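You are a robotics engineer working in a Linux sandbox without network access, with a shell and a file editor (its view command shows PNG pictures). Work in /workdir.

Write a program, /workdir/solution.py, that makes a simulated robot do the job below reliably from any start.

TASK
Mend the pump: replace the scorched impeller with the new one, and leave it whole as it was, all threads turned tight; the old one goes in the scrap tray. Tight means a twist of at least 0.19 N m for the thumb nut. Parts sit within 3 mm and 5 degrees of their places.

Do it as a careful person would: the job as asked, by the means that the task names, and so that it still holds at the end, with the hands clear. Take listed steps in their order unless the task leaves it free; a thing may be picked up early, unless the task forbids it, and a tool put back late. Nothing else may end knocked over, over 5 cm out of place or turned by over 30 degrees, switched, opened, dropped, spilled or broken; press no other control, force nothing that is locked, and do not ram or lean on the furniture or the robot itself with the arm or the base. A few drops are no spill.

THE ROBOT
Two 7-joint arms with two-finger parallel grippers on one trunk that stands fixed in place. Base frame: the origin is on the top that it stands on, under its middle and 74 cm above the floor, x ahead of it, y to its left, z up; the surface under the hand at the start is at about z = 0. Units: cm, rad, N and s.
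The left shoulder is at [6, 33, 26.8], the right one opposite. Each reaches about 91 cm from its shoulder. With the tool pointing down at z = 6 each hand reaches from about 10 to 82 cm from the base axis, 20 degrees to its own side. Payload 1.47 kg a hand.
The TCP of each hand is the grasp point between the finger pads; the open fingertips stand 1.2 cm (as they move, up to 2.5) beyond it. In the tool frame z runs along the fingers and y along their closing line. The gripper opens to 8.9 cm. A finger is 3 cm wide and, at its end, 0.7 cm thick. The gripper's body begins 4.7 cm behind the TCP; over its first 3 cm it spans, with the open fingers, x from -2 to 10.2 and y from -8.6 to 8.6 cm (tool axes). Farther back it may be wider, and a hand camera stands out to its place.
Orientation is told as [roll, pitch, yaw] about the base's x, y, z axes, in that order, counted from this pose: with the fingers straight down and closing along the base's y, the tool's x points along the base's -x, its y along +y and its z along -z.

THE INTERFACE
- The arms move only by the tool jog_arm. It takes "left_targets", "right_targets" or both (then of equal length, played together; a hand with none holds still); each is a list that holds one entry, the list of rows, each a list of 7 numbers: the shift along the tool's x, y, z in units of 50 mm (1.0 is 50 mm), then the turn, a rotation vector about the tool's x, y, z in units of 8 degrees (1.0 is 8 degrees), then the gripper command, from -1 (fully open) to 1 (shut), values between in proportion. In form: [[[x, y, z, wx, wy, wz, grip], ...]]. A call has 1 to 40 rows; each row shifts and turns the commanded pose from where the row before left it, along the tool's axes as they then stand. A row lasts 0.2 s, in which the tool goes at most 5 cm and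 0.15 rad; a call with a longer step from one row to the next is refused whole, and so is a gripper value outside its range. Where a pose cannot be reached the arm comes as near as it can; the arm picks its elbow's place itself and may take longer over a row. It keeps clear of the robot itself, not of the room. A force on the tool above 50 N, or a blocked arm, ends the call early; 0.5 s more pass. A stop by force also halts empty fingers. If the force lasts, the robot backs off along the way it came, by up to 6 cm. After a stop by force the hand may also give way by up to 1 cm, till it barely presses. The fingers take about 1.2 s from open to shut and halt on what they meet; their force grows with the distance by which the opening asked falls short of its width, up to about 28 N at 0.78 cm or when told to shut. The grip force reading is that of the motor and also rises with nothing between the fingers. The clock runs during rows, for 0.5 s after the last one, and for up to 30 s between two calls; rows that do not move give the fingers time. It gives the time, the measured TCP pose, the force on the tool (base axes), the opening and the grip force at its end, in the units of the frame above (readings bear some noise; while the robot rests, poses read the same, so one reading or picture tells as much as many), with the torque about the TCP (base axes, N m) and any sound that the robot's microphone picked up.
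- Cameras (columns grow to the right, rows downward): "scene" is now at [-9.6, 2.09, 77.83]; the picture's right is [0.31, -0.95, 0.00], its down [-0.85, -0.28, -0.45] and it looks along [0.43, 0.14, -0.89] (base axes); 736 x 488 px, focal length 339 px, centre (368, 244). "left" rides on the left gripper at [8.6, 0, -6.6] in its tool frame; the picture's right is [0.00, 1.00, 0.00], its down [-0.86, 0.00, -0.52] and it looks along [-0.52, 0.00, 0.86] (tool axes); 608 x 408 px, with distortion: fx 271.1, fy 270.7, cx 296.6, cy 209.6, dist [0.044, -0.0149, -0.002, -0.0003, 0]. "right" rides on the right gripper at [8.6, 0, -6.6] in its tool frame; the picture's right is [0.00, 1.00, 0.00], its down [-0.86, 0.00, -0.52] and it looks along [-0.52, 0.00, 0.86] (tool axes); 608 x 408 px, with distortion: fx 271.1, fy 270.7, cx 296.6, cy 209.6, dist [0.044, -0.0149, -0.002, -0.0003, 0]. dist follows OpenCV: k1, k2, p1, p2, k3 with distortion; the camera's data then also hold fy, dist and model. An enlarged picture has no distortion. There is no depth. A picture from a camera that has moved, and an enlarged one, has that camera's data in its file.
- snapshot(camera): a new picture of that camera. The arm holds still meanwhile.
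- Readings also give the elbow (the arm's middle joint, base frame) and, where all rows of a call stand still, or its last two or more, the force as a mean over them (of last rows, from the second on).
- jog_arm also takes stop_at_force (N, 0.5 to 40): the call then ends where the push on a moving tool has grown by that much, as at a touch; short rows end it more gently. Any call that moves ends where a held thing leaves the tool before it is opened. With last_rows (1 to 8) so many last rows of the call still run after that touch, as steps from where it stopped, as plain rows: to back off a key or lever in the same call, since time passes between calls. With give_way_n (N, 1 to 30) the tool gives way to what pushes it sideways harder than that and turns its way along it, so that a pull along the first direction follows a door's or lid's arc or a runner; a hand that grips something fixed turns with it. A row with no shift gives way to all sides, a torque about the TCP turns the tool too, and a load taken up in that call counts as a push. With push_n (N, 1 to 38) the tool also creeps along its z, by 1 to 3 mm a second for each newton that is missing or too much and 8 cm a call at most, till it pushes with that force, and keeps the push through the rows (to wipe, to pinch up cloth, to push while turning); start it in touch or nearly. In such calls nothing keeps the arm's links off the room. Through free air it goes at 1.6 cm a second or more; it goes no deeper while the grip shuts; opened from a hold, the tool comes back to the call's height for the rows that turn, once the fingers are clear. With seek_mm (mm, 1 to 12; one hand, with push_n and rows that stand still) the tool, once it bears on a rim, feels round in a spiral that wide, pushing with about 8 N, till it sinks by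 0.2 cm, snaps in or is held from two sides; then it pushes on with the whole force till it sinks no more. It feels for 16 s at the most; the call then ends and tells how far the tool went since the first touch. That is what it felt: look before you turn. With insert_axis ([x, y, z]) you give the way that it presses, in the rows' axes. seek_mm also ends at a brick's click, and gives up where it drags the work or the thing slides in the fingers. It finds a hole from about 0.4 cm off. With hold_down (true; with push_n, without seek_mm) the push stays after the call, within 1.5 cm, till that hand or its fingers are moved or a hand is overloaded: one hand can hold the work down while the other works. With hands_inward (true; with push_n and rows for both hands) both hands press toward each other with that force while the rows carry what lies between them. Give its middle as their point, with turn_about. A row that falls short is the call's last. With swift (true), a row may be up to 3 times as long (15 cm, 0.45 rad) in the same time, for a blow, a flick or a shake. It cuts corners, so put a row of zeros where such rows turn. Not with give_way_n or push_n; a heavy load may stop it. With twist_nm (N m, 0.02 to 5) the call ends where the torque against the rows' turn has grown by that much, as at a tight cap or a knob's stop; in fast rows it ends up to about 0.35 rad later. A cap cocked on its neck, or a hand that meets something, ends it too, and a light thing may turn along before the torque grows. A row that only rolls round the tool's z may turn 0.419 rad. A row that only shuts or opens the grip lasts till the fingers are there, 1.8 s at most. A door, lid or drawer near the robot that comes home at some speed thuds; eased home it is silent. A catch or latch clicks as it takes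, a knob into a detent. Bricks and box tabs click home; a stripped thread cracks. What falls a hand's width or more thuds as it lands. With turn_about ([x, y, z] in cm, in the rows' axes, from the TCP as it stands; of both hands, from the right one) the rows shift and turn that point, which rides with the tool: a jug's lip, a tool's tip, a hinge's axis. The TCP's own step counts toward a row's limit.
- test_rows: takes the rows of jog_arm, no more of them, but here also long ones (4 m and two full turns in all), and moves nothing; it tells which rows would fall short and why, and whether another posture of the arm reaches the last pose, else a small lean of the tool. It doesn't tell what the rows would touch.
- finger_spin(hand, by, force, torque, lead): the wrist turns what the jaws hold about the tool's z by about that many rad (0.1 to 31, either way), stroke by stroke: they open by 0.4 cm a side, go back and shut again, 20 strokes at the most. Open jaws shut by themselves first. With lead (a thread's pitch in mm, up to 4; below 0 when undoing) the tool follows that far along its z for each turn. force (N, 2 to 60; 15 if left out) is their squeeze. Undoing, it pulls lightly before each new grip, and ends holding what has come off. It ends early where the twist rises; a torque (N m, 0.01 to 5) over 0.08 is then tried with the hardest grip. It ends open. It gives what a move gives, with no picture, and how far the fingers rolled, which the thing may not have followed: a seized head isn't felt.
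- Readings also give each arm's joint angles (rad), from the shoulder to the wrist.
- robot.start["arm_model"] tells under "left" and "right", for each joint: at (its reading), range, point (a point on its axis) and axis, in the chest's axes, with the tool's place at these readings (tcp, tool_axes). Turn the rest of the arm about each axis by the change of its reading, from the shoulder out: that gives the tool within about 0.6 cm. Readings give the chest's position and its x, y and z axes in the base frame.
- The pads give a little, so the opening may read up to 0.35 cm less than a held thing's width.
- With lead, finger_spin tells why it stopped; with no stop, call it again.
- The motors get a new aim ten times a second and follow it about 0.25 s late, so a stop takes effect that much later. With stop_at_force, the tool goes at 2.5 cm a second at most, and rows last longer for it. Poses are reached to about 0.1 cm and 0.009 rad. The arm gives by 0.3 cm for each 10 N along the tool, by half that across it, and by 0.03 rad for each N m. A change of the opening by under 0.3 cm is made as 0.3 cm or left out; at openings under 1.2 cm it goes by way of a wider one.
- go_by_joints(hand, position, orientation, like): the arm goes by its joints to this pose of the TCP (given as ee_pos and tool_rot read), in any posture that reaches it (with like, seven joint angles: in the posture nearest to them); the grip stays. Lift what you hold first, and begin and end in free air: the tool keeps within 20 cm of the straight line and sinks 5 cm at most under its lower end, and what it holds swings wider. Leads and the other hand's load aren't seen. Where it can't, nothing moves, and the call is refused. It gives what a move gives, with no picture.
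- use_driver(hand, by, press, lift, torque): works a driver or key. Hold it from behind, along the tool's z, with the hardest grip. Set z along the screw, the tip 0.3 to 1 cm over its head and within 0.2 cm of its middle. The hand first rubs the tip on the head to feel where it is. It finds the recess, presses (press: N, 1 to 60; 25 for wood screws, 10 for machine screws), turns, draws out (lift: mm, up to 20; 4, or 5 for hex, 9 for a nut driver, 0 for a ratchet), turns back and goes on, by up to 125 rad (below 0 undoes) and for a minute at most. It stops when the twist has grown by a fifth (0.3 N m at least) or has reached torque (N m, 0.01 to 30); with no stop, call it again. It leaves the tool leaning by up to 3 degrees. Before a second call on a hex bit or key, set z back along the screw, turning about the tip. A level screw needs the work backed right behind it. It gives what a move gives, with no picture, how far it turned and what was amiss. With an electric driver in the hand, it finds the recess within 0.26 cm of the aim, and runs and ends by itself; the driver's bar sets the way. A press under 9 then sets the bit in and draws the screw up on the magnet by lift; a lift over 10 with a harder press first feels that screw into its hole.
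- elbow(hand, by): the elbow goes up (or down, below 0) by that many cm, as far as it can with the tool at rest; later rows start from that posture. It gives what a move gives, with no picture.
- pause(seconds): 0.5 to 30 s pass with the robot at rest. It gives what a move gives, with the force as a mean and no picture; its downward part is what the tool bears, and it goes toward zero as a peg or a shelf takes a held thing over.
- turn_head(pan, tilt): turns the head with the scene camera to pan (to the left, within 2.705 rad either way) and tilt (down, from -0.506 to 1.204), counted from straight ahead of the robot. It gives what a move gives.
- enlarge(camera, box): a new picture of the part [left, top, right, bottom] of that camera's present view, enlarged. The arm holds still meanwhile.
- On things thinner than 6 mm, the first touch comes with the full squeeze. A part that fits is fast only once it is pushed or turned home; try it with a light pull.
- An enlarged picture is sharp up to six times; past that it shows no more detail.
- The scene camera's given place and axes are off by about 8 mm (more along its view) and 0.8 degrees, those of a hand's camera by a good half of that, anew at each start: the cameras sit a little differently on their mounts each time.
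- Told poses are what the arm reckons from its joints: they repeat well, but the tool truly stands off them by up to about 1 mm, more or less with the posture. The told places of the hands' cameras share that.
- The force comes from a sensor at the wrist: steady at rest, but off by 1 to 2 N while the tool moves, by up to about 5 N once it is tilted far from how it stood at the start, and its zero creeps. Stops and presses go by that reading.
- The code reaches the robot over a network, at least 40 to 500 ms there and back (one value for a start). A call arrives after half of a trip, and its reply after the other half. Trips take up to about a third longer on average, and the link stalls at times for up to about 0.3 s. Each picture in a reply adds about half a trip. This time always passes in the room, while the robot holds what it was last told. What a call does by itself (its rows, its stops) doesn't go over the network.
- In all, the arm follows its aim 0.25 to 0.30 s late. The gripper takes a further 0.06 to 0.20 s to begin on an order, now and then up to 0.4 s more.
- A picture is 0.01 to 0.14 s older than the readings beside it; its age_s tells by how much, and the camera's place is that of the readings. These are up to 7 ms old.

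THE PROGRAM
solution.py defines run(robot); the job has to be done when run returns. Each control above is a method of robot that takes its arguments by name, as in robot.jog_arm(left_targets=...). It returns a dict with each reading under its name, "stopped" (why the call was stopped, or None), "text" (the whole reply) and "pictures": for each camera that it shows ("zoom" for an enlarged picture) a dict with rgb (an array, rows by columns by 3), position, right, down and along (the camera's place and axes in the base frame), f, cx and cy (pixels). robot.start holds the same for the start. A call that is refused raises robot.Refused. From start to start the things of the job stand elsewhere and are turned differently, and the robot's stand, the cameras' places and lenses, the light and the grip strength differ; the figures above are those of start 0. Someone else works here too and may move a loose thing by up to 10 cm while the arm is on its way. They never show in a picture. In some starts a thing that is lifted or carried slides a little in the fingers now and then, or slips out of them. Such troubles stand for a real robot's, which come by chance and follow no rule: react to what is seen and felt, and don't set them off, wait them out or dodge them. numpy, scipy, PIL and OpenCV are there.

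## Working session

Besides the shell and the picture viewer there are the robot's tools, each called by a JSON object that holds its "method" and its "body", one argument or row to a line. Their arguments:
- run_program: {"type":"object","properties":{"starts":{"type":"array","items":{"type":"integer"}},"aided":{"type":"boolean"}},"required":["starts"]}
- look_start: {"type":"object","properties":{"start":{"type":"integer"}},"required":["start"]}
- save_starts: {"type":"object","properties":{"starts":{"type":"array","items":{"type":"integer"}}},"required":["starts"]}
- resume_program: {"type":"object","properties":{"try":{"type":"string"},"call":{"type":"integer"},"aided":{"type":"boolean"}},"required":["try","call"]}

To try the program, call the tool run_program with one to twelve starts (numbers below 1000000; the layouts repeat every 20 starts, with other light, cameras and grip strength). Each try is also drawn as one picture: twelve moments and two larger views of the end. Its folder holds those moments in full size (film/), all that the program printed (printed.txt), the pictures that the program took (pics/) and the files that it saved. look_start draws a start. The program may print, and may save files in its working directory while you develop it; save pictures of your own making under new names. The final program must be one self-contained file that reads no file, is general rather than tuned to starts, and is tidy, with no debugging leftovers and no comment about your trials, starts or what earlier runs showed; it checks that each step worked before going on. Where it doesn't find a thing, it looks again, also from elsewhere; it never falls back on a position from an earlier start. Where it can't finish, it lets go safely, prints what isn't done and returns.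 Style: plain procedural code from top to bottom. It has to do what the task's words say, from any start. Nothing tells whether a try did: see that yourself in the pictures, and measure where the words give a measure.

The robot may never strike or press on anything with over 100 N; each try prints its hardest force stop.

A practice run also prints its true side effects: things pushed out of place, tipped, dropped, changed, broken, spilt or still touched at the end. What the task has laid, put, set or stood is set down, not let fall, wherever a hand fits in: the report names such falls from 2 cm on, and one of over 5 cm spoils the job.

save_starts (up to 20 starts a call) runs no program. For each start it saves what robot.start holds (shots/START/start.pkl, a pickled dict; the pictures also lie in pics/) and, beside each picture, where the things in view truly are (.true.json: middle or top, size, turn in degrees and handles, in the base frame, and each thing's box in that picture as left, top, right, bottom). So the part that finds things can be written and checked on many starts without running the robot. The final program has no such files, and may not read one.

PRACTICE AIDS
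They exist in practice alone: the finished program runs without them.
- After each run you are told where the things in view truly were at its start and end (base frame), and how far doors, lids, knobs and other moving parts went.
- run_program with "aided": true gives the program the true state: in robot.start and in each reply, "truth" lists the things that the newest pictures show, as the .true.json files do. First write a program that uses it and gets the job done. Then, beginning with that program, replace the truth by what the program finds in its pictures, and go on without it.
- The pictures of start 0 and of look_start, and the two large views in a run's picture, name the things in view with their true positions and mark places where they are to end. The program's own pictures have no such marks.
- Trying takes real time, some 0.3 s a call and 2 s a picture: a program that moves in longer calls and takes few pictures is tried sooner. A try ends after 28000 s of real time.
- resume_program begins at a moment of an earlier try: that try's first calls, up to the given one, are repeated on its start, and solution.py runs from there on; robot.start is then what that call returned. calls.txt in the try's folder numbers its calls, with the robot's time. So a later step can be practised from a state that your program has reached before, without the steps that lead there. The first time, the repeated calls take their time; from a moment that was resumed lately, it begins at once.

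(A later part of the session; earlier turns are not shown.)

```bash
cd /workdir/dev; wc -l src/*.py; cat src/10_head.py src/20_motion.py
```

```text
   77 src/10_head.py
  192 src/20_motion.py
  351 src/30_vision.py
  210 src/40_room.py
  275 src/50_parts.py
  397 src/60_pump.py
   81 src/70_run.py
 1583 total
"""Replaces the pump's scorched impeller with the new one. Units: cm, degrees, N and N m."""
import contextlib
import functools
import itertools
import math
from types import SimpleNamespace

import cv2
import numpy as np
from scipy.ndimage import (binary_closing, binary_fill_holes, binary_opening,
                           distance_transform_edt, label, maximum_filter)
from scipy.optimize import least_squares
from scipy.spatial.transform import Rotation

HANDS = ("right", "left")
OTHER = {"right": "left", "left": "right"}
FINGERS_DOWN = np.diag([-1.0, 1.0, -1.0])
FULL_OPENING = 8.9
TRAVEL_HEIGHT, TALLEST_THING, LOW_THING = 23.0, 27.5, 4.0
MAX_SWING = 160
LEANS = (0, 12, -12, 24, -24, 36, 48)
REST = {"left": ([-48.0, 35.0, 42.0], -100.0, [-3.0, 0.33, 0.0, 1.07, 0.0, 1.75, -1.75]),
        "right": ([42.0, -33.0, 38.0], -90.0, [0.0, -0.35, 0.0, 2.0, 0.0, 1.45, -1.57])}
LOOKOUTS = [("right", [26.0, -8.0, 33.0]), ("right", [24.0, 16.0, 33.0]),
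            ("left", [28.0, 46.0, 36.0]), ("left", [32.0, 26.0, 36.0])]

STUD_RADIUS = 5.2
CLOSED_PUMP = SimpleNamespace(reach=7.3, height=13.7, top=11.0)
OPEN_PUMP = SimpleNamespace(reach=6.1, height=11.8, top=10.1)
TRAY = SimpleNamespace(half_sides=np.array([6.5, 5.5]), height=2.5, floor=0.4)
THREAD_PITCH, THREAD_START = 0.08, 10.2
SNUG, TIGHT_ENOUGH, TIGHT = 0.12, 0.23, 0.28

# Heights count from a part's underside. rings: (radius, height) of its round edges seen from above.
# cylinders: (radius, from, to) of its bulk. grasp: the TCP's height to hold it. seat, rim: its
# underside's height in the pump, and where it would land if it missed its shaft or studs.
# tilts: how it can come to rest. waist: where it is gripped when it has fallen over. hang: how far it
# then reaches under the grip. tipping: the hand's leans to take it then, and to set it down upright.
NUT = SimpleNamespace(
    rings=[(1.17, 3.3)], cylinders=[(0.7, 0, 1.9), (1.22, 1.9, 3.3)], colour="gold",
    radius=1.25, reach=1.25, height=3.3, grasp=4.6, width=2.5, opening=3.7, seat=9.6, rim=10.8,
    tilts=(0, 90, 180), waist=2.6, hang=3.0, tipping=(-20, 62))
COVER = SimpleNamespace(
    rings=[(1.09, 4.7), (1.35, 4.7), (3.10, 2.02), (3.40, 1.67)], cylinders=[(1.35, 2, 4.7), (3.4, 0, 2)],
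    colour="grey", radius=3.4, reach=7.3, height=4.7, grasp=5.1, width=2.8, opening=4.5, seat=9.0, rim=10.8,
    tilts=(0,), waist=0.3, hang=12.5, tipping=(-35, 55))
BUSH = SimpleNamespace(
    rings=[(0.34, 1.02), (0.90, 1.02)], cylinders=[(0.9, 0, 1.02)], colour="black",
    radius=0.9, reach=0.9, height=1.0, grasp=2.75, width=1.7, opening=3.2, seat=10.28, rim=11.8,
    tilts=(0, 90), waist=0.5, hang=0.9, tipping=(0, 62))
NEW_IMPELLER = SimpleNamespace(
    rings=[(0.34, 3.72), (0.78, 3.72), (2.48, 2.8)], cylinders=[(1.7, 0, 2.5), (2.48, 2.5, 3.5)], colour="grey",
    radius=2.5, reach=2.5, height=3.7, grasp=4.8, width=4.9, opening=6.2, seat=6.55, rim=11.8,
    tilts=(0, 73, 180), waist=2.65, hang=3.4, tipping=(0, 62))
OLD_IMPELLER = SimpleNamespace(**{**vars(NEW_IMPELLER), "colour": "brown", "grasp": 4.87})
BORE = (0.34, 0, 1.0)

# The radii of the round edges on the cover's underside, and that side's tilt and height when it lies overturned.
COVER_RIM, COVER_EAR = (3.42, 2.8), (0.93, 0.38)
COVER_OVERTURNED = [(124, 3.8), (138, 4.4), (152, 4.8), (179, 4.7)]

# Shifts along the tool's x and y at which a part that has landed on its shaft or stud is tried again.
FEEL_AROUND = [(0, 0), (0.25, 0), (-0.25, 0), (0, 0.25), (0, -0.25)]

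CELL = 0.25
BENCH = np.stack(np.meshgrid(np.arange(-10, 62, CELL), np.arange(-35, 70, CELL), [0.0],
                             indexing="ij"), -1)[:, :, 0]


class Unfinished(Exception):
    """A step could not be done."""


class Slipped(Exception):
    """The held part has left the fingers."""


# ---------------------------------------------------------------- moving the arms

def call(job, control, **arguments):
    reply = getattr(job.robot, control)(**arguments)
    job.now.update(reply)
    return reply


def wrap(angle):
    return (angle + 180) % 360 - 180


def heading(yaw):
    return np.array([math.cos(math.radians(yaw)), math.sin(math.radians(yaw)), 0.0])


def at_height(point, z):
    return np.array([point[0], point[1], z], float)


def tool_axes(yaw, lean=0.0):
    """The hand's camera lies opposite to heading(yaw); a positive lean lifts it."""
    return Rotation.from_euler("yz", [lean, yaw], degrees=True).as_matrix() @ FINGERS_DOWN


def tool_angles(axes):
    """Yaw and lean, read off the closing line so that they hold at any lean."""
    yaw = math.degrees(math.atan2(-axes[0, 1], axes[1, 1]))
    return yaw, math.degrees(math.atan2(-axes[:, 2] @ heading(yaw), -axes[2, 2]))


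def measured_pose(job, hand):
    turn = Rotation.from_euler("xyz", job.now[hand + "_tool_rot"]).as_matrix()
    return np.array(job.now[hand + "_ee_pos"], float), turn @ FINGERS_DOWN


def polar(job, hand, point):
    """Distance and bearing of a point from the hand's shoulder."""
    x, y = np.asarray(point)[:2] - job.shoulder[hand]
    return math.hypot(x, y), math.degrees(math.atan2(y, x))


def swing_at(job, hand, point, yaw):
    """How far the wrist is rolled from the middle of its range at this point and yaw."""
    return wrap(yaw - polar(job, hand, point)[1] + 180)


def present_swing(job, hand):
    place, axes = job.aim[hand]
    swing = swing_at(job, hand, place, tool_angles(axes)[0])
    joint = math.degrees(job.now[hand + "_joint angles"][6]) * job.wrist_sense[hand]
    return joint + wrap(swing - joint)


def grip_command(opening):
    return float(np.clip(1 - 2 * opening / FULL_OPENING, -1, 1))


def rows_through(job, hand, poses, step=4.0, turn=0.14):
    """Rows that lead from the commanded pose through the given poses."""
    place, axes = job.aim[hand]
    grip = grip_command(job.opening[hand])
    rows = []
    for next_place, next_axes in poses:
        shift = next_place - place
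        rotation = Rotation.from_matrix(axes.T @ next_axes).as_rotvec()
        count = math.ceil(max(np.linalg.norm(shift) / step, np.linalg.norm(rotation) / turn, 1e-6))
        for _ in range(count):
            row = [*(axes.T @ shift / count / 5), *(np.degrees(rotation) / count / 8), grip]
            rows.append([float(value) for value in row])
            axes = axes @ Rotation.from_rotvec(rotation / count).as_matrix()
        place = next_place
    return rows


def jog(job, hand, rows, **options):
    """Plays rows and keeps track of the commanded pose. Gives the reason of a stop, or None."""
    for first in range(0, len(rows), 40):
        batch = rows[first:first + 40]
        reply = call(job, "jog_arm", **{hand + "_targets": [batch]}, **options)
        stopped = reply["stopped"]
        place, axes = job.aim[hand]
        for row in batch:
            place = place + axes @ row[:3] * 5
            axes = axes @ Rotation.from_rotvec(np.array(row[3:6]) * 8, degrees=True).as_matrix()
        job.aim[hand] = place, axes
        if not stopped and ("out of reach" in reply["text"] or np.linalg.norm(measured_pose(job, hand)[0] - place) > 0.8):
            stopped = "fell short"
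        if stopped:
            job.aim[hand] = measured_pose(job, hand)
        if job.held and job.held[0] == hand and reply[hand + "_width"] < job.held[1].gripped_width - 0.7:
            raise Slipped
        job.bumps += "passed its limit" in (stopped or "")
        if job.bumps > 2:
            job.bumps = 0
            raise Unfinished("the arm keeps running into something")
        if stopped:
            return stopped
    return None


def still_rows(job, hand, count):
    return [[0, 0, 0, 0, 0, 0, grip_command(job.opening[hand])]] * count


def roll_rows(job, hand, angle):
    """Rows that roll the tool by that many degrees, clockwise as seen from above."""
    count = math.ceil(abs(angle) / 23.5)
    return [[0, 0, 0, 0, 0, angle / count / 8, grip_command(job.opening[hand])] for _ in range(count)]


def set_fingers(job, hand, opening):
    job.opening[hand] = opening
    jog(job, hand, still_rows(job, hand, 1))
    return job.now[hand + "_width"]


def move(job, hand, place, axes=None, step=4.0, **options):
    """Moves in a straight line."""
    start, place = job.aim[hand][0], np.asarray(place, float)
    axes = job.aim[hand][1] if axes is None else axes
    stopped = jog(job, hand, rows_through(job, hand, [(place, axes)], step), **options)
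    if stopped and "row's line" in stopped:
        way = (place - start) / np.linalg.norm(place - start)
        job.aim[hand] = start + way * (way @ (job.aim[hand][0] - start)), axes
    return stopped


def safe_height(job, hand, place, axes):
    """How high over the place the hand has to be to stay clear of whatever may be tall."""
    for height in np.arange(place[2], TALLEST_THING + 7, 2.5):
        points = at_height(place, height) + hand_points(round(job.now[hand + "_width"])) @ axes.T
        if (read_map(job.headroom, points)[points[:, 2] < TALLEST_THING] > 1.5).all():
            return height
    return max(place[2], TALLEST_THING + 7)


def under_hand(part):
    return part.kind.hang + 1.5 if part.tilt else part.kind.grasp + 2 * part.askew


def route(job, hand, place, yaw, lean=0.0):
    """Poses that lead up, round the shoulder without unwinding the wrist too far, and down.
    A part is carried just high enough to clear the pump."""
    start, axes = job.aim[hand]
    least = job.pump.kind.height + 1.5 + under_hand(job.held[1]) if job.held else TRAVEL_HEIGHT
    ends = np.array([[*polar(job, hand, start), max(start[2], least), present_swing(job, hand), tool_angles(axes)[1]],
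                     [*polar(job, hand, place), max(place[2], least), swing_at(job, hand, place, yaw), lean]])
    out, round_, up, roll, tip = ends[1] - ends[0]
    length = np.linalg.norm([out, math.radians(round_) * ends[:, 0].max(), up])
    count = math.ceil(max(length / 3.9, math.hypot(round_ + roll, tip) / 7.9, 1))
    poses = [(at_height(job.shoulder[hand], z) + radius * heading(bearing), tool_axes(swing + bearing - 180, tilt))
             for radius, bearing, z, swing, tilt in np.linspace(*ends, count + 1)]
    heights = maximum_filter([safe_height(job, hand, *pose) for pose in poses], 3)
    heights = np.minimum(np.maximum.accumulate(heights), np.maximum.accumulate(heights[::-1])[::-1])
    poses = [(at_height(point, z), axes) for (point, axes), z in zip(poses, heights)]
    return poses + [(np.asarray(place, float), tool_axes(yaw, lean))]


def can_reach(job, hand, poses):
    rows = rows_through(job, hand, poses[:-2:len(poses) // 12 + 1] + poses[-2:], step=100, turn=2)
    return hand + " hand would fall short" not in job.robot.test_rows(**{hand + "_targets": [rows]})


def follow(job, hand, poses, **options):
    return jog(job, hand, rows_through(job, hand, poses), **options)


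def rest(job, hand):
    """Moves an arm out of the other's way and into a plain posture; the left one faces away."""
    place, yaw, joints = REST[hand]
    if np.linalg.norm(job.aim[hand][0] - place) > 2:
        follow(job, hand, route(job, hand, place, yaw))
        with contextlib.suppress(job.robot.Refused):
            call(job, "go_by_joints", hand=hand, position=place, orientation=[0, 0, math.radians(yaw)], like=joints)
        job.aim[hand] = measured_pose(job, hand)


def get_to(job, hand, place, yaw, lean=0.0):
    """Whether the hand got to that pose; close to something tall, it feels its way down. An arm that
    keeps falling short sets out again from its rest, unless it would carry a part off the bench."""
    guard = {"stop_at_force": 6} if safe_height(job, hand, place, tool_axes(yaw, lean)) > place[2] else {}
    for attempt in range(3):
        if attempt == 2 and (hand == "right" or job.held is None):
            rest(job, hand)
        poses = route(job, hand, place, yaw, lean)
        stopped = follow(job, hand, poses[:-1]) or follow(job, hand, poses[-1:], **guard)
        if stopped != "fell short":
            break
    return not stopped
```

```bash
cd /workdir/dev; cat src/30_vision.py
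```

```text
# ---------------------------------------------------------------- pictures

def make_view(camera, picture):
    return SimpleNamespace(
        camera=camera, rgb=np.asarray(picture["rgb"], np.float32), origin=np.array(picture["position"], float),
        axes=np.array([picture["right"], picture["down"], picture["along"]], float).T,
        f=picture["f"], centre=np.array([picture["cx"], picture["cy"]]) - 0.5)


def project(view, mount, points):
    """Pixels of points; mount corrects the camera's given place and axes."""
    axes = view.axes @ Rotation.from_rotvec(mount[3:6]).as_matrix()
    local = (points - view.origin - view.axes @ mount[:3]) @ axes
    return view.centre + view.f * local[..., :2] / np.maximum(local[..., 2:], 0.01)


def look(job, camera, point=None, span=None):
    """An undistorted picture: of span cm round a point, or of all that the camera sees."""
    whole = SimpleNamespace(**vars(job.first_view[camera]))
    size = np.array(whole.rgb.shape[1::-1])
    box = np.array([[0, 0], size])
    if point is not None:
        if camera in HANDS:
            (place, axes), (first_place, first_axes) = measured_pose(job, camera), job.first_pose[camera]
            whole.origin = place + axes @ first_axes.T @ (whole.origin - first_place)
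            whole.axes = axes @ first_axes.T @ whole.axes
        half = size / 2 * np.clip(span * pixels_per_cm(whole, point) / size[1], 1 / 6, 1)
        middle = np.clip(project(whole, job.mount[camera], point), half, size - half)
        box = np.array([middle - half, middle + half])
    reply = call(job, "enlarge", camera=camera, box=[int(round(edge)) for edge in box.ravel()])
    return make_view(camera, reply["pictures"]["zoom"])


def sample(image, pixels, outside=0.0):
    grid = np.clip(pixels, -9, 9999).astype(np.float32).reshape(len(pixels), -1, 2)
    values = cv2.remap(image, grid[..., 0], grid[..., 1], cv2.INTER_LINEAR, borderValue=[outside] * 4)
    return values.reshape(pixels.shape[:-1] + image.shape[2:])


def tones(view):
    """Redness, yellowness and brightness, as logarithms."""
    red, green, blue = cv2.split(np.log(cv2.GaussianBlur(view.rgb, (0, 0), 0.8) + 4))
    return cv2.merge([red - green, green - blue, green])


def learn_wood(job, view):
    """The bench top's colour is this camera's standard for all other colours."""
    seen = sample(tones(view), project(view, job.mount[view.camera], BENCH[80:190:2, ::2]), np.nan)
    seen = seen[np.isfinite(seen).all(-1)]
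    warm = seen[(seen[:, 1] > np.percentile(seen[:, 1], 80) - 0.15)]
    job.wood[view.camera] = np.median(warm, axis=0)


def colours(job, view, points):
    """For each colour, where the view shows it at these points."""
    seen = sample(tones(view), project(view, job.mount[view.camera], points), np.nan)
    red, yellow, light = np.moveaxis(seen - job.wood[view.camera], -1, 0)
    return {"wood": (np.abs(red) < 0.09) & (yellow > -0.15) & (yellow < 0.22) & (light > -1.2),
            "grey": (yellow < -0.13) & (yellow > -0.85) & (red < 0.03) & (light > -0.9),
            "black": (yellow < -0.1) & (red < 0.03) & (light < 0),
            "brown": (red > 0.09) & (yellow < 0.35),
            "gold": yellow > 0.35}


def disc(radius):
    steps = np.arange(-int(radius / CELL), int(radius / CELL) + 1) * CELL
    return np.hypot(*np.meshgrid(steps, steps)) <= radius


def disc_mean(mask, radius):
    return cv2.filter2D(mask.astype(np.float32), -1, disc(radius) / disc(radius).sum())


def colour_share(job, view, colour, middle, radius):
    """How much of a level disc shows that colour."""
    points = ring_points([(*middle, radius * share) for share in (0.4, 0.7, 1.0)], 24)
    return colours(job, view, points)[colour].mean()


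def patch_scores(mask, radius):
    """How well each cell lies in a round patch of that radius with none of the like around it."""
    inner, outer = radius + 0.8, radius + 2.0
    around = (disc_mean(mask, outer) * outer ** 2 - disc_mean(mask, inner) * inner ** 2) / (outer ** 2 - inner ** 2)
    return disc_mean(mask, radius * 0.85) - 1.3 * around


def spot_part(job, view, kind):
    """Places on the bench or in the tray where a patch has this kind's colour and size, the likeliest first."""
    seen = colours(job, view, BENCH + [0, 0, kind.height * 0.7])
    scores = patch_scores(seen[kind.colour], kind.radius)
    scores *= np.minimum(3 * disc_mean(seen["wood"] | seen["gold"], kind.radius + 2), 1)
    scores = cv2.GaussianBlur(scores, (0, 0), 1.5)
    cells = np.argwhere((scores == maximum_filter(scores, 13)) & (scores > 0.35))
    return [BENCH[i, j] for i, j in sorted(cells, key=lambda cell: -scores[tuple(cell)])]


def bulk_points(kind, tilt, yaw):
    """Points (cylinder, point, xyz) about a part's waist; tipped, its underside faces heading(yaw)."""
    rings = ring_points([(0, 0, z - kind.waist, radius) for radius, *ends in kind.cylinders for z in ends], 16)
    return rings.reshape(-1, 32, 3) @ Rotation.from_euler("yz", [-tilt, yaw], degrees=True).as_matrix().T


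def hidden_cells(eye, cylinders, grid):
    """The cells of a level grid that these cylinders hide from the eye."""
    cell = grid[1, 0, 0] - grid[0, 0, 0]
    image = np.zeros(grid.shape[:2], np.uint8)
    for points in cylinders:
        cast = eye + (points - eye) * (eye[2] - grid[0, 0, 2]) / (eye[2] - points[:, 2:])
        corners = np.rint((cast - grid[0, 0])[:, 1::-1] / cell * 16).astype(np.int32)
        cv2.fillConvexPoly(image, cv2.convexHull(corners), 1, shift=4)
    return image > 0


def resting(place, yaw=0.0, tilt=0, waist=(0, 0, 0), cant=(0, 0, 0), askew=False):
    """How a part rests. place: the floor under its middle. askew: it stands, but not on level ground.
    One that has fallen over is gripped at place + waist by a hand turned by cant, a rotation vector."""
    return dict(place=np.array(place, float), yaw=yaw, tilt=tilt, waist=np.array(waist, float),
                cant=np.array(cant, float), askew=askew)


def match_shape(job, view, part, near, reach):
    """The way of resting that best covers a patch of the part's colour, or None. Other nuts are left out."""
    kind, eye = part.kind, view.origin + view.axes @ job.mount[view.camera][:3]
    grid = near + kind.radius / 15 / CELL * (BENCH[:160, :160] - BENCH[80, 80])
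    others = [points + nut.place + [0, 0, NUT.waist] for nut in job.nuts if nut is not part and kind is NUT
              for points in bulk_points(NUT, 0, 0) * 1.1]
    free = ~hidden_cells(eye, others, grid)
    mask = binary_fill_holes(binary_closing(colours(job, view, grid)[kind.colour], iterations=2))
    patches, count = label(binary_opening(mask & free, iterations=2))
    poses = [(tilt, yaw) for tilt in kind.tilts for yaw in range(0, 360 if tilt % 180 else 1, 5)]
    best, found = 0.78, None
    for patch in (patches == index for index in range(1, count + 1)):
        if not 300 < patch.sum() < 2500 or apart(grid[patch].mean(0), near) > kind.radius + reach:
            continue
        for tilt, yaw in poses:
            points = bulk_points(kind, tilt, yaw)
            place, waist = grid[patch].mean(0), [0, 0, -points[..., 2].min()]
            for _ in range(3):
                hidden = hidden_cells(eye, points + place + waist, grid) & free
                shift = grid[patch].mean(0) - grid[hidden if hidden.any() else patch].mean(0)
                place = place + shift * (1 - waist[2] / (eye[2] - near[2]))
            overlap = (hidden & patch).sum() / (hidden | patch).sum()
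            if overlap > best:
                best, found = overlap, resting(place, yaw, tilt, waist)
    trace("shape", best, found and (found["tilt"], found["yaw"], found["place"]))
    return found


def spot_pump(job, view):
    """Middle and yaw of the likeliest triangle of brass knobs, or None."""
    knobs = patch_scores(colours(job, view, BENCH + [0, 0, 12.9])["gold"], 1.25)
    knobs = maximum_filter(disc_mean(knobs, 0.5), 3)
    best, found = 0.0, None
    for yaw in range(0, 120, 4):
        shifts = [np.rint(-STUD_RADIUS / CELL * heading(yaw + turn)[:2]).astype(int) for turn in (0, 120, 240)]
        three = np.array([np.roll(knobs, shift, (0, 1)) for shift in shifts])
        scores = cv2.GaussianBlur((three.mean(0) + three.min(0) - np.maximum(knobs, 0)) / 2, (0, 0), 1)
        if scores.max() > max(best, 0.35):
            best, found = scores.max(), (BENCH.reshape(-1, 3)[scores.argmax()], yaw)
    return found


def spot_tray(job, view):
    """The yellow tray's middle and the yaw of its long side, or None unless the view shows nearly all of it."""
    mask = colours(job, view, BENCH + [0, 0, 2.0])["gold"]
    mask = binary_opening(binary_fill_holes(binary_closing(mask, disc(0.4))), disc(1.6))
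    patches, count = label(mask)
    for index in range(1, count + 1):
        cells = np.argwhere(patches == index).astype(np.float32)
        middle, sides, angle = cv2.minAreaRect(cells)
        short, long = sorted(np.array(sides) * CELL)
        if 9.5 < short < 13.5 and 11.5 < long < 16 and len(cells) > 0.75 * sides[0] * sides[1]:
            return BENCH[0, 0] + at_height(middle, 0) * CELL, angle + 90 * (sides[1] > sides[0])
    return None


# ---------------------------------------------------------------- fitting round edges

def ring_points(rings, count=48):
    """Points (ring, point, xyz) on level rings given as (x, y, z, radius)."""
    angles = np.linspace(0, 2 * np.pi, count, endpoint=False)
    circle = np.stack([np.cos(angles), np.sin(angles), 0 * angles], -1)
    rings = np.array(rings, float)
    return rings[:, None, :3] + rings[:, None, 3:] * circle


def part_points(kind, studs=()):
    """A part's round edges about its underside's middle; with studs, the cover's holes as well."""
    holes = [(*stud[:2], 0.5, 0.38) for stud in studs]
    return ring_points([(0, 0, z, radius) for radius, z in kind.rings] + holes)


def pump_points(stud_angles):
    knobs = [part_points(NUT) + at_height(STUD_RADIUS * heading(angle), NUT.seat) for angle in stud_angles]
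    return np.concatenate([part_points(COVER) + [0, 0, COVER.seat]] + knobs)


def pose_at(place=(0, 0, 0), yaw=0.0, tilt=0.0, towards=0.0):
    """x, y, z, yaw, and the x and y of a rotation vector that tilts the part's top towards a heading."""
    return np.array([*place, yaw, *tilt * heading(towards + 90)[:2]], float)


def posed(points, pose):
    turn = Rotation.from_rotvec([*pose[4:], 0], degrees=True) * Rotation.from_euler("z", pose[3], degrees=True)
    return points @ turn.as_matrix().T + pose[:3]


def normals(pixels):
    along = np.roll(pixels, -1, -2) - np.roll(pixels, 1, -2)
    return along[..., ::-1] * [1, -1] / np.maximum(np.linalg.norm(along, axis=-1, keepdims=True), 1e-6)


def pixels_per_cm(view, point):
    return view.f / max((point - view.origin) @ view.axes[:, 2], 1.0)


def best_match(view, mount, points, poses, reach):
    """The one of these poses, shifted by reach at most, at which most of the rings lie along edges."""
    scale = pixels_per_cm(view, posed(points[0], poses[0]).mean(0))
    step = max(reach / 22, 1.5 / scale)
    smooth = cv2.GaussianBlur(np.sqrt(view.rgb), (0, 0), 0.6 * step * scale)
    slopes = [cv2.Sobel(smooth, cv2.CV_32F, *order) * step * scale / 8 for order in ((1, 0), (0, 1))]
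    steps = step * np.arange(-int(reach / step), int(reach / step) + 1)
    shifts = np.array([(x, y, 0) for x in steps for y in steps if math.hypot(x, y) <= reach])
    best, found = -1.0, None
    for pose in poses:
        across = normals(project(view, mount, posed(points, pose)))[:, ::2, None, :]
        pixels = project(view, mount, posed(points[:, ::2], pose) + shifts[:, None, None])
        dx, dy = (sample(slope, pixels) for slope in slopes)
        on = np.linalg.norm(dx * across[..., 0] + dy * across[..., 1], axis=-1)
        off = np.linalg.norm(dy * across[..., 0] - dx * across[..., 1], axis=-1)
        scores = (np.maximum(on - off, 0) / (on + off + 0.2)).mean((1, 2))
        if scores.max() > best:
            best, found = scores.max(), pose + pose_at(shifts[scores.argmax()])
    return found


def nearest_edges(view, pixels, window):
    """For each pixel of a ring: the strongest edge across it, its direction and whether there is one."""
    across = normals(pixels)
    offsets = np.arange(-window - 0.5, window + 0.51, 0.25)
    smooth = cv2.GaussianBlur(np.sqrt(view.rgb), (0, 0), 0.8)
    profile = sample(smooth, pixels[..., None, :] + across[..., None, :] * offsets[:, None], np.nan)
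    slope = np.linalg.norm(profile[..., 4:, :] - profile[..., :-4, :], axis=-1)
    inside = np.isfinite(slope).all(-1)
    slope, offsets = np.nan_to_num(slope), offsets[2:-2]
    top, strength = slope.argmax(-1), slope.max(-1)
    weights = np.maximum(slope - 0.7 * strength[..., None], 0) * (np.abs(offsets - offsets[top][..., None]) < 1.6)
    shift = (weights * offsets).sum(-1) / (weights.sum(-1) + 1e-9)
    real = inside & (strength > 0.2) & (top > 0) & (top < len(offsets) - 1)
    return pixels + across * shift[..., None], across, real


def fit_edges(views, outline, values, spread, scale):
    """Changes the values, each by about its spread at most, till outline(view, values) lies on
    the edges. Gives them with the share of the outline that then does."""
    first = np.array(values, float)
    for window in np.maximum(np.array([0.13, 0.1, 0.08]) * scale, [3, 2.5, 2]):
        edges = [nearest_edges(view, outline(view, values), window) for view in views]

        def misfit(change):
            gaps = [((outline(view, first + change * spread) - edge) * across).sum(-1)[real]
                    for view, (edge, across, real) in zip(views, edges)]
            softened = np.concatenate(gaps) / (window / 4)
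            return np.concatenate([np.sign(softened) * np.sqrt(np.log1p(softened ** 2)), change])

        values = first + spread * least_squares(misfit, (values - first) / spread, max_nfev=12).x
    gaps = [np.abs(((outline(view, values) - edge) * across).sum(-1))
            for view, (edge, across, _) in zip(views, edges)]
    return values, np.mean([real & (gap < 0.6 * window) for gap, (_, _, real) in zip(gaps, edges)])


def fit_pose(job, view, points, pose, shift, rise, turn=0.0, tilt=0.0):
    """Refines a pose within about these limits."""
    mount, spread = job.mount[view.camera], np.maximum([shift, shift, rise, turn, tilt, tilt], 1e-6)
    return fit_edges([view], lambda view, values: project(view, mount, posed(points, values)),
                     pose, spread, pixels_per_cm(view, posed(points[0], pose).mean(0)))


def fit_pump(job, views, middle, yaw):
    """Finds the pump's middle, its studs' angles and the hand camera's true mount, all at once."""
    angles = yaw + np.array([0.0, 120.0, 240.0])
    points = pump_points(angles)
    targets = []
    for view in views:
        poses = [pose_at(at_height(middle, z)) for z in (-0.6, 0, 0.6)]
        pose = fit_pose(job, view, points[:4], best_match(view, job.mount["right"], points[:4], poses, 2.0), 1, 1)[0]
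        targets.append(project(view, job.mount["right"], posed(points[:4], pose)))

    def outline(view, values):
        return project(view, values[:6], pump_points(values[8:]) + at_height(values[6:8], 0))

    def misfit(change):
        gaps = [outline(view, first + change * spread)[:4] - target for view, target in zip(views, targets)]
        return np.concatenate([np.ravel(gaps) / 10, change])

    first = np.array([*job.mount["right"], *middle[:2], *angles])
    spread = np.array([0.3] * 3 + [0.006] * 3 + [1.0] * 2 + [5.0] * 3)
    values = first + spread * least_squares(misfit, 0 * first, loss="soft_l1", f_scale=0.3).x
    for index, angle in enumerate(angles):
        knob = at_height(values[6:8], NUT.seat) + STUD_RADIUS * heading(angle)
        knob = best_match(views[0], values[:6], part_points(NUT), [pose_at(knob)], 1.2)
        values[8 + index] = math.degrees(math.atan2(*(knob[:2] - values[6:8])[::-1]))
    return fit_edges(views, outline, values, spread, pixels_per_cm(views[-1], at_height(middle, 12)))


def stud_offsets(job):
    return np.array([at_height(nut.home - job.pump.place, 0) for nut in job.nuts])


def match_raised_cover(job, view, near, reach):
    """How the cover rests when it stands on something near this place, told by its inlet's mouth; or None."""
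    mouth, fits = ring_points([(0, 0, 0, radius) for radius, _ in COVER.rings[:2]]), []
    for tilt, towards in [(0, 0)] + [(22, towards) for towards in range(0, 360, 60)]:
        poses = [pose_at(near + [0, 0, z], 0, tilt, towards) for z in np.arange(3.5, 7.1, 0.7)]
        pose = fit_pose(job, view, mouth, best_match(view, job.mount[view.camera], mouth, poses, reach), 0.5, 1, 0, 15)[0]
        fits.append(fit_pose(job, view, mouth, pose, 0.5, 1, 0, 15))
    pose, share = max(fits, key=lambda fit: fit[1])
    trace("raised cover", pose, share)
    place = posed(np.array([0, 0, -1.1]), pose) - [0, 0, COVER.height - 1.1]
    return resting(place, askew=True) if share > 0.7 and np.hypot(*pose[4:]) < 40 and place[2] > -0.5 else None


def match_overturned_cover(job, view, near, reach):
    """How the cover rests when it lies upside down near this place, or None. Its highest ear is its waist."""
    mount, studs, fits = job.mount[view.camera], stud_offsets(job), []
    rim = ring_points([(0, 0, 0, radius) for radius in COVER_RIM])
    ears = ring_points([(*stud, radius) for stud in studs for radius in COVER_EAR])
    for (tilt, height), side in itertools.product(COVER_OVERTURNED, (0, 120, 240)):
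        poses = [pose_at(near + [0, 0, height], 0, tilt, side + turn) for turn in range(0, 120, 8)]
        pose = fit_pose(job, view, rim, best_match(view, mount, rim, poses, reach), 0.5, 0.5, 0, 10)[0]
        pose = best_match(view, mount, ears, [pose + pose_at(yaw=yaw) for yaw in range(0, 360, 3)], 0.2)
        for _ in range(2):
            pose, share = fit_pose(job, view, np.concatenate([rim, ears]), pose, 0.5, 0.5, 3, 5)
        sight = (view.origin - pose[:3]) / np.linalg.norm(view.origin - pose[:3])
        facing = sight @ (pose[:3] - posed(np.array([0, 0, 1]), pose))
        fits.append((pose, share * (facing > 0.2 and np.hypot(*pose[4:]) > 110)))
    pose, share = max(fits, key=lambda fit: fit[1])
    trace("overturned cover", pose, share)
    if share < 0.7:
        return None
    stud = max(studs, key=lambda stud: posed(stud, pose)[2])
    across = posed(np.cross(stud, [0, 0, 1]), pose) - pose[:3]
    yaw = math.degrees(math.atan2(-across[0], across[1]))
    if heading(yaw) @ (posed(stud, pose) - pose[:3]) > 0:
        yaw, across = yaw + 180, -across
    place = at_height(pose, near[2])
    return resting(place, yaw, round(np.hypot(*pose[4:])) % 180 or 179, posed(1.1 * stud + [0, 0, COVER.waist], pose) - place,
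                   math.asin(across[2] / STUD_RADIUS) * heading(yaw))
```

```bash
cd /workdir/dev; cat src/40_room.py
```

```text
# ---------------------------------------------------------------- room on the bench

def apart(points, middle):
    return np.linalg.norm((np.asarray(points) - middle)[..., :2], axis=-1)


def footprints(job, ignore=None):
    """(middle, radius) of the pump and the parts on the bench, but for the one ignored."""
    things = [job.pump] + [part for part in job.parts if part.where == "bench"]
    return [(thing.place, thing.kind.reach) for thing in things if thing is not ignore and thing.place is not None]


def outside_tray(job, points):
    """How far outside the tray's walls points lie; below zero for those inside."""
    if job.tray.place is None:
        return np.full(np.shape(points)[:-1], math.inf)
    local = (points - job.tray.place) @ Rotation.from_euler("z", job.tray.yaw, degrees=True).as_matrix()
    return (np.abs(local[..., :2]) - TRAY.half_sides).max(-1)


def on_floor(job, point):
    return at_height(point, TRAY.floor if outside_tray(job, point) < 0 else 0)


def large_patches(mask):
    patches = label(mask)[0]
    return mask & (np.bincount(patches.ravel())[patches] * CELL ** 2 > 60)


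def add_to_map(job, view):
    """Whatever isn't bare bench or a known thing is in the way, and counts as tall if it is large.
    job.room and job.headroom are the distances from all that and from the tall part of it.
    A hand's camera can see under what leans at the back, so it only maps the front."""
    trusted = (BENCH[..., 0] < 40) | (view.camera == "scene")
    job.bare |= large_patches(colours(job, view, BENCH)["wood"]) & trusted | (outside_tray(job, BENCH) < 2.5)
    for middle, radius in footprints(job):
        job.bare |= apart(BENCH, middle) < radius + 1.5
    taken = disc_mean(job.bare, 0.8) < 0.5
    job.room, job.headroom = ((distance_transform_edt(~mask) - distance_transform_edt(mask)) * CELL
                              for mask in (taken, large_patches(taken)))


def read_map(distances, points):
    return sample(distances, (points - BENCH[0, 0])[:, 1::-1] / CELL)


def survey(job, camera):
    """A wide view, which also goes into the map and tells where the tray is now."""
    view = look(job, camera, np.array([24.0, 14.0, 0.0]), 75) if camera == "scene" else look(job, camera)
    if camera not in job.wood:
        learn_wood(job, view)
    job.tray.place, job.tray.yaw = spot_tray(job, view) or (job.tray.place, job.tray.yaw)
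    add_to_map(job, view)
    return view


def cover_arms(job):
    """Where the cover's ears and outlet lie, told from its middle; the outlet is in the widest gap."""
    studs = stud_offsets(job)
    between = min((one + other for one, other in itertools.combinations(studs, 2)), key=np.linalg.norm)
    outlet = [radius * between / np.linalg.norm(between) for radius in (4.2, 5.4, 6.6)]
    return np.array([*studs, *0.8 * studs, *outlet])


def solids(job, ignore):
    """(middle, radius, bottom, top) of upright cylinders that make up the pump and the parts.
    With the pump, the parts in it are ignored as well."""
    found, arms = [], cover_arms(job)
    if ignore is not job.pump:
        found += [(job.pump.place, 3.5, 0, COVER.seat), (job.pump.place, 0.3, 0, OPEN_PUMP.height)]
        found += [(job.pump.place + arm, 0.95, COVER.seat - 0.8, COVER.rim) for arm in arms[:6]]
    for part in job.parts:
        if part is ignore or part.place is None or (part.where == "pump" and ignore is job.pump):
            continue
        z = part.place[2]
        if part.tilt:
            found.append((part.place, part.kind.reach + 0.8, z, z + part.waist[2] + part.kind.radius))
            continue
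        found += [(part.place, radius, z + low, z + high) for radius, low, high in part.kind.cylinders]
        if part is job.cover:
            found += [(arm, 0.95, z, z + 1.6) for arm in posed(arms, pose_at(part.place, part.yaw))]
    return found


@functools.cache
def hand_points(opening):
    """Points on the fingers, the gripper's body and the wrist, in the tool's axes."""
    half = opening / 2
    # z, half the width along x, and from where to where it spans along y
    sections = np.array([(-28, 3.5, 0, 3.5), (-14, 3.5, 0, 3.5), (-9, 4, 0, 5), (-7, 3, 0, 8.6), (-4.7, 2, 0, 8.6),
                         (-4.6, 2, half, 8.6), (-0.5, 1.7, half, half + 2.3), (2.5, 1.5, half, half + 0.8)])
    points = [(x, y, z) for x in (6, 10.2) for y in (-3, 0, 3) for z in (-4.7, -9)]
    for z in [*range(-28, -9, 3), -9, -7, *np.linspace(-4.7, 2.5, 8)]:
        wide, inner, outer = (np.interp(z, sections[:, 0], column) for column in sections.T[1:])
        points += [(x, y * side, z) for x in (-wide, 0, wide) for y in np.linspace(inner, outer, 4) for side in (1, -1)]
    return np.array(points)


def clearance(job, place, axes, opening, ignore):
    """The least gap between the things around and the hand, on its way down and along its fingers to this pose.
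    The map takes what leans back for upright, so reaching a little into that counts as a narrow gap."""
    way = [place - back * axes[:, 2] + [0, 0, up] for back, up in ((0, 0), (3, 0), (6, 0), (6, 3), (6, 6), (6, 9))]
    points = np.concatenate([point + hand_points(opening) @ axes.T for point in way])
    z = points[:, 2]
    walls = outside_tray(job, points) * np.sign(outside_tray(job, place)) - 0.7
    tall = read_map(job.headroom, points)[z < TALLEST_THING]
    gaps = [np.maximum(tall - 1, (tall + 2.5) / 8), np.maximum(walls, z - TRAY.height),
            np.maximum(read_map(job.room, points), z - LOW_THING)]
    gaps += [np.max([apart(points, middle) - radius, bottom - z, z - top], 0)
             for middle, radius, bottom, top in solids(job, ignore)]
    return np.concatenate(gaps).min()


def tip_depth(axes):
    """How far the shut fingers' lowest corner lies under the TCP."""
    return 1.5 * abs(axes[2, 0]) - 2.5 * axes[2, 2]


def opening_for(hand, part):
    """Wider where the part's place is known less well."""
    return part.kind.opening + 1.6 * bool(part.tilt or part.askew or hand == "left")


def grasp_pose(part, base, yaw, lean):
    """The TCP's place and axes to hold a part that rests on base, with the fingertips clear of the floor.
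    The pads bear 1.5 cm beyond the TCP. A fallen part is held deeper, and the bush at their edge."""
    axes = Rotation.from_rotvec(part.cant).as_matrix() @ tool_axes(yaw, lean)
    if part.tilt:
        place = base + part.waist + axes @ [0.7 * (part.kind is BUSH), 0, -0.8]
    else:
        place = base + [0, 0, part.kind.grasp - 1.5] - 1.5 * axes[:, 2]
    too_low = max(base[2] + tip_depth(axes) + 0.25 - place[2], 0)
    return place + too_low * (axes[:, 2] / axes[2, 2] if part.tilt and lean < 50 else np.array([0, 0, 1])), axes


def station_gap(job, hand, part, base, ignore, yaw, lean):
    """The hand's clearance when it holds a part on base; endless below zero if the arm can't do that.
    A strong lean must not straighten the wrist, and the strongest ones have to go sideways."""
    distance, swing = polar(job, hand, base)[0], abs(swing_at(job, hand, base, yaw))
    least, most = (74, 106) if lean > 50 else (74 * (lean > 30 and distance < 48), MAX_SWING)
    if not least <= swing <= most or distance > 73 + abs(lean) / 3:
        return -math.inf
    return clearance(job, *grasp_pose(part, base, yaw, lean), opening_for(hand, part), ignore)


def roomy_yaws(job, hand, part, stations, least_gap, yaws):
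    """Those yaws at which the hand has room to hold the part at every station, the best first.
    A station is (base, thing to ignore, turn added to the yaw, lean)."""
    first, options = stations[0][0], []
    for yaw in polar(job, hand, first)[1] + np.arange(30, 331, 15) if yaws is None else yaws:
        gap = min(station_gap(job, hand, part, base, ignore, yaw + turn, lean) for base, ignore, turn, lean in stations)
        if gap > least_gap:
            options.append((min(gap, 4) - abs(swing_at(job, hand, first, yaw) - present_swing(job, hand)) / 400, yaw))
    return [yaw for _, yaw in sorted(options, reverse=True)]


def choose_yaw(job, hand, part, stations, least_gap=0.1, yaws=None):
    """The best roomy yaw with which the arm reaches every station, or None."""
    for yaw in roomy_yaws(job, hand, part, stations, least_gap, yaws):
        routes = (route(job, hand, grasp_pose(part, base, yaw + turn, lean)[0], yaw + turn, lean)
                  for base, _, turn, lean in stations)
        if all(can_reach(job, hand, poses) for poses in routes):
            return yaw
    return None


def spots_between(job, things, kind, hands):
    """Places between these things that suit a part of this kind and these hands, the roomiest first."""
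    gaps = [job.room, outside_tray(job, BENCH) - 1] + [apart(BENCH, middle) - radius for middle, radius in things]
    gap = np.min(gaps, 0) - kind.reach
    from_pump = apart(BENCH, job.pump.place)
    from_shoulder = {hand: apart(BENCH, at_height(job.shoulder[hand], 0)) for hand in HANDS}
    headroom = np.min([job.headroom, from_pump - CLOSED_PUMP.reach] + [far - 14 for far in from_shoulder.values()], 0)
    merit = 2 * np.minimum(gap, 5) + np.minimum(headroom, 12) - from_pump / 8
    usable = (gap > 0.5) & (BENCH[..., 0] > 6) & (BENCH[..., 0] < 46)
    for hand in hands:
        usable &= (from_shoulder[hand] > 26) & (from_shoulder[hand] < 66)
    spots = []
    while usable.any() and len(spots) < 50:
        spots.append(BENCH[usable][merit[usable].argmax()])
        usable &= apart(BENCH, spots[-1]) > 4
    return spots


def free_spots(job, part, hands):
    """Places to set the held part down; last of all the one it came from.
    While the cover has yet to come off, the best place for it is kept free."""
    view = survey(job, "scene")
    things = footprints(job, part)
    things += [(place, kind.radius) for kind in (NUT, BUSH, NEW_IMPELLER) for place in spot_part(job, view, kind)]
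    if job.cover.where == job.old.where == "pump":
        things += [(spot, COVER.reach) for spot in spots_between(job, things, COVER, ["right"])[:1]]
    return spots_between(job, things, part.kind, hands) + [part.place] * int(part.place[2] < TRAY.floor)


def views_around(job):
    """Wide views from one place after another, for as long as the caller goes on looking."""
    yield survey(job, "scene")
    for hand, place in LOOKOUTS:
        rest(job, OTHER[hand])
        for swing in (140, -140):
            poses = route(job, hand, place, swing + polar(job, hand, place)[1] - 180)[:-1]
            if can_reach(job, hand, poses):
                follow(job, hand, poses)
                yield survey(job, hand)
    for hand in HANDS:
        rest(job, hand)
    yield survey(job, "scene")
```

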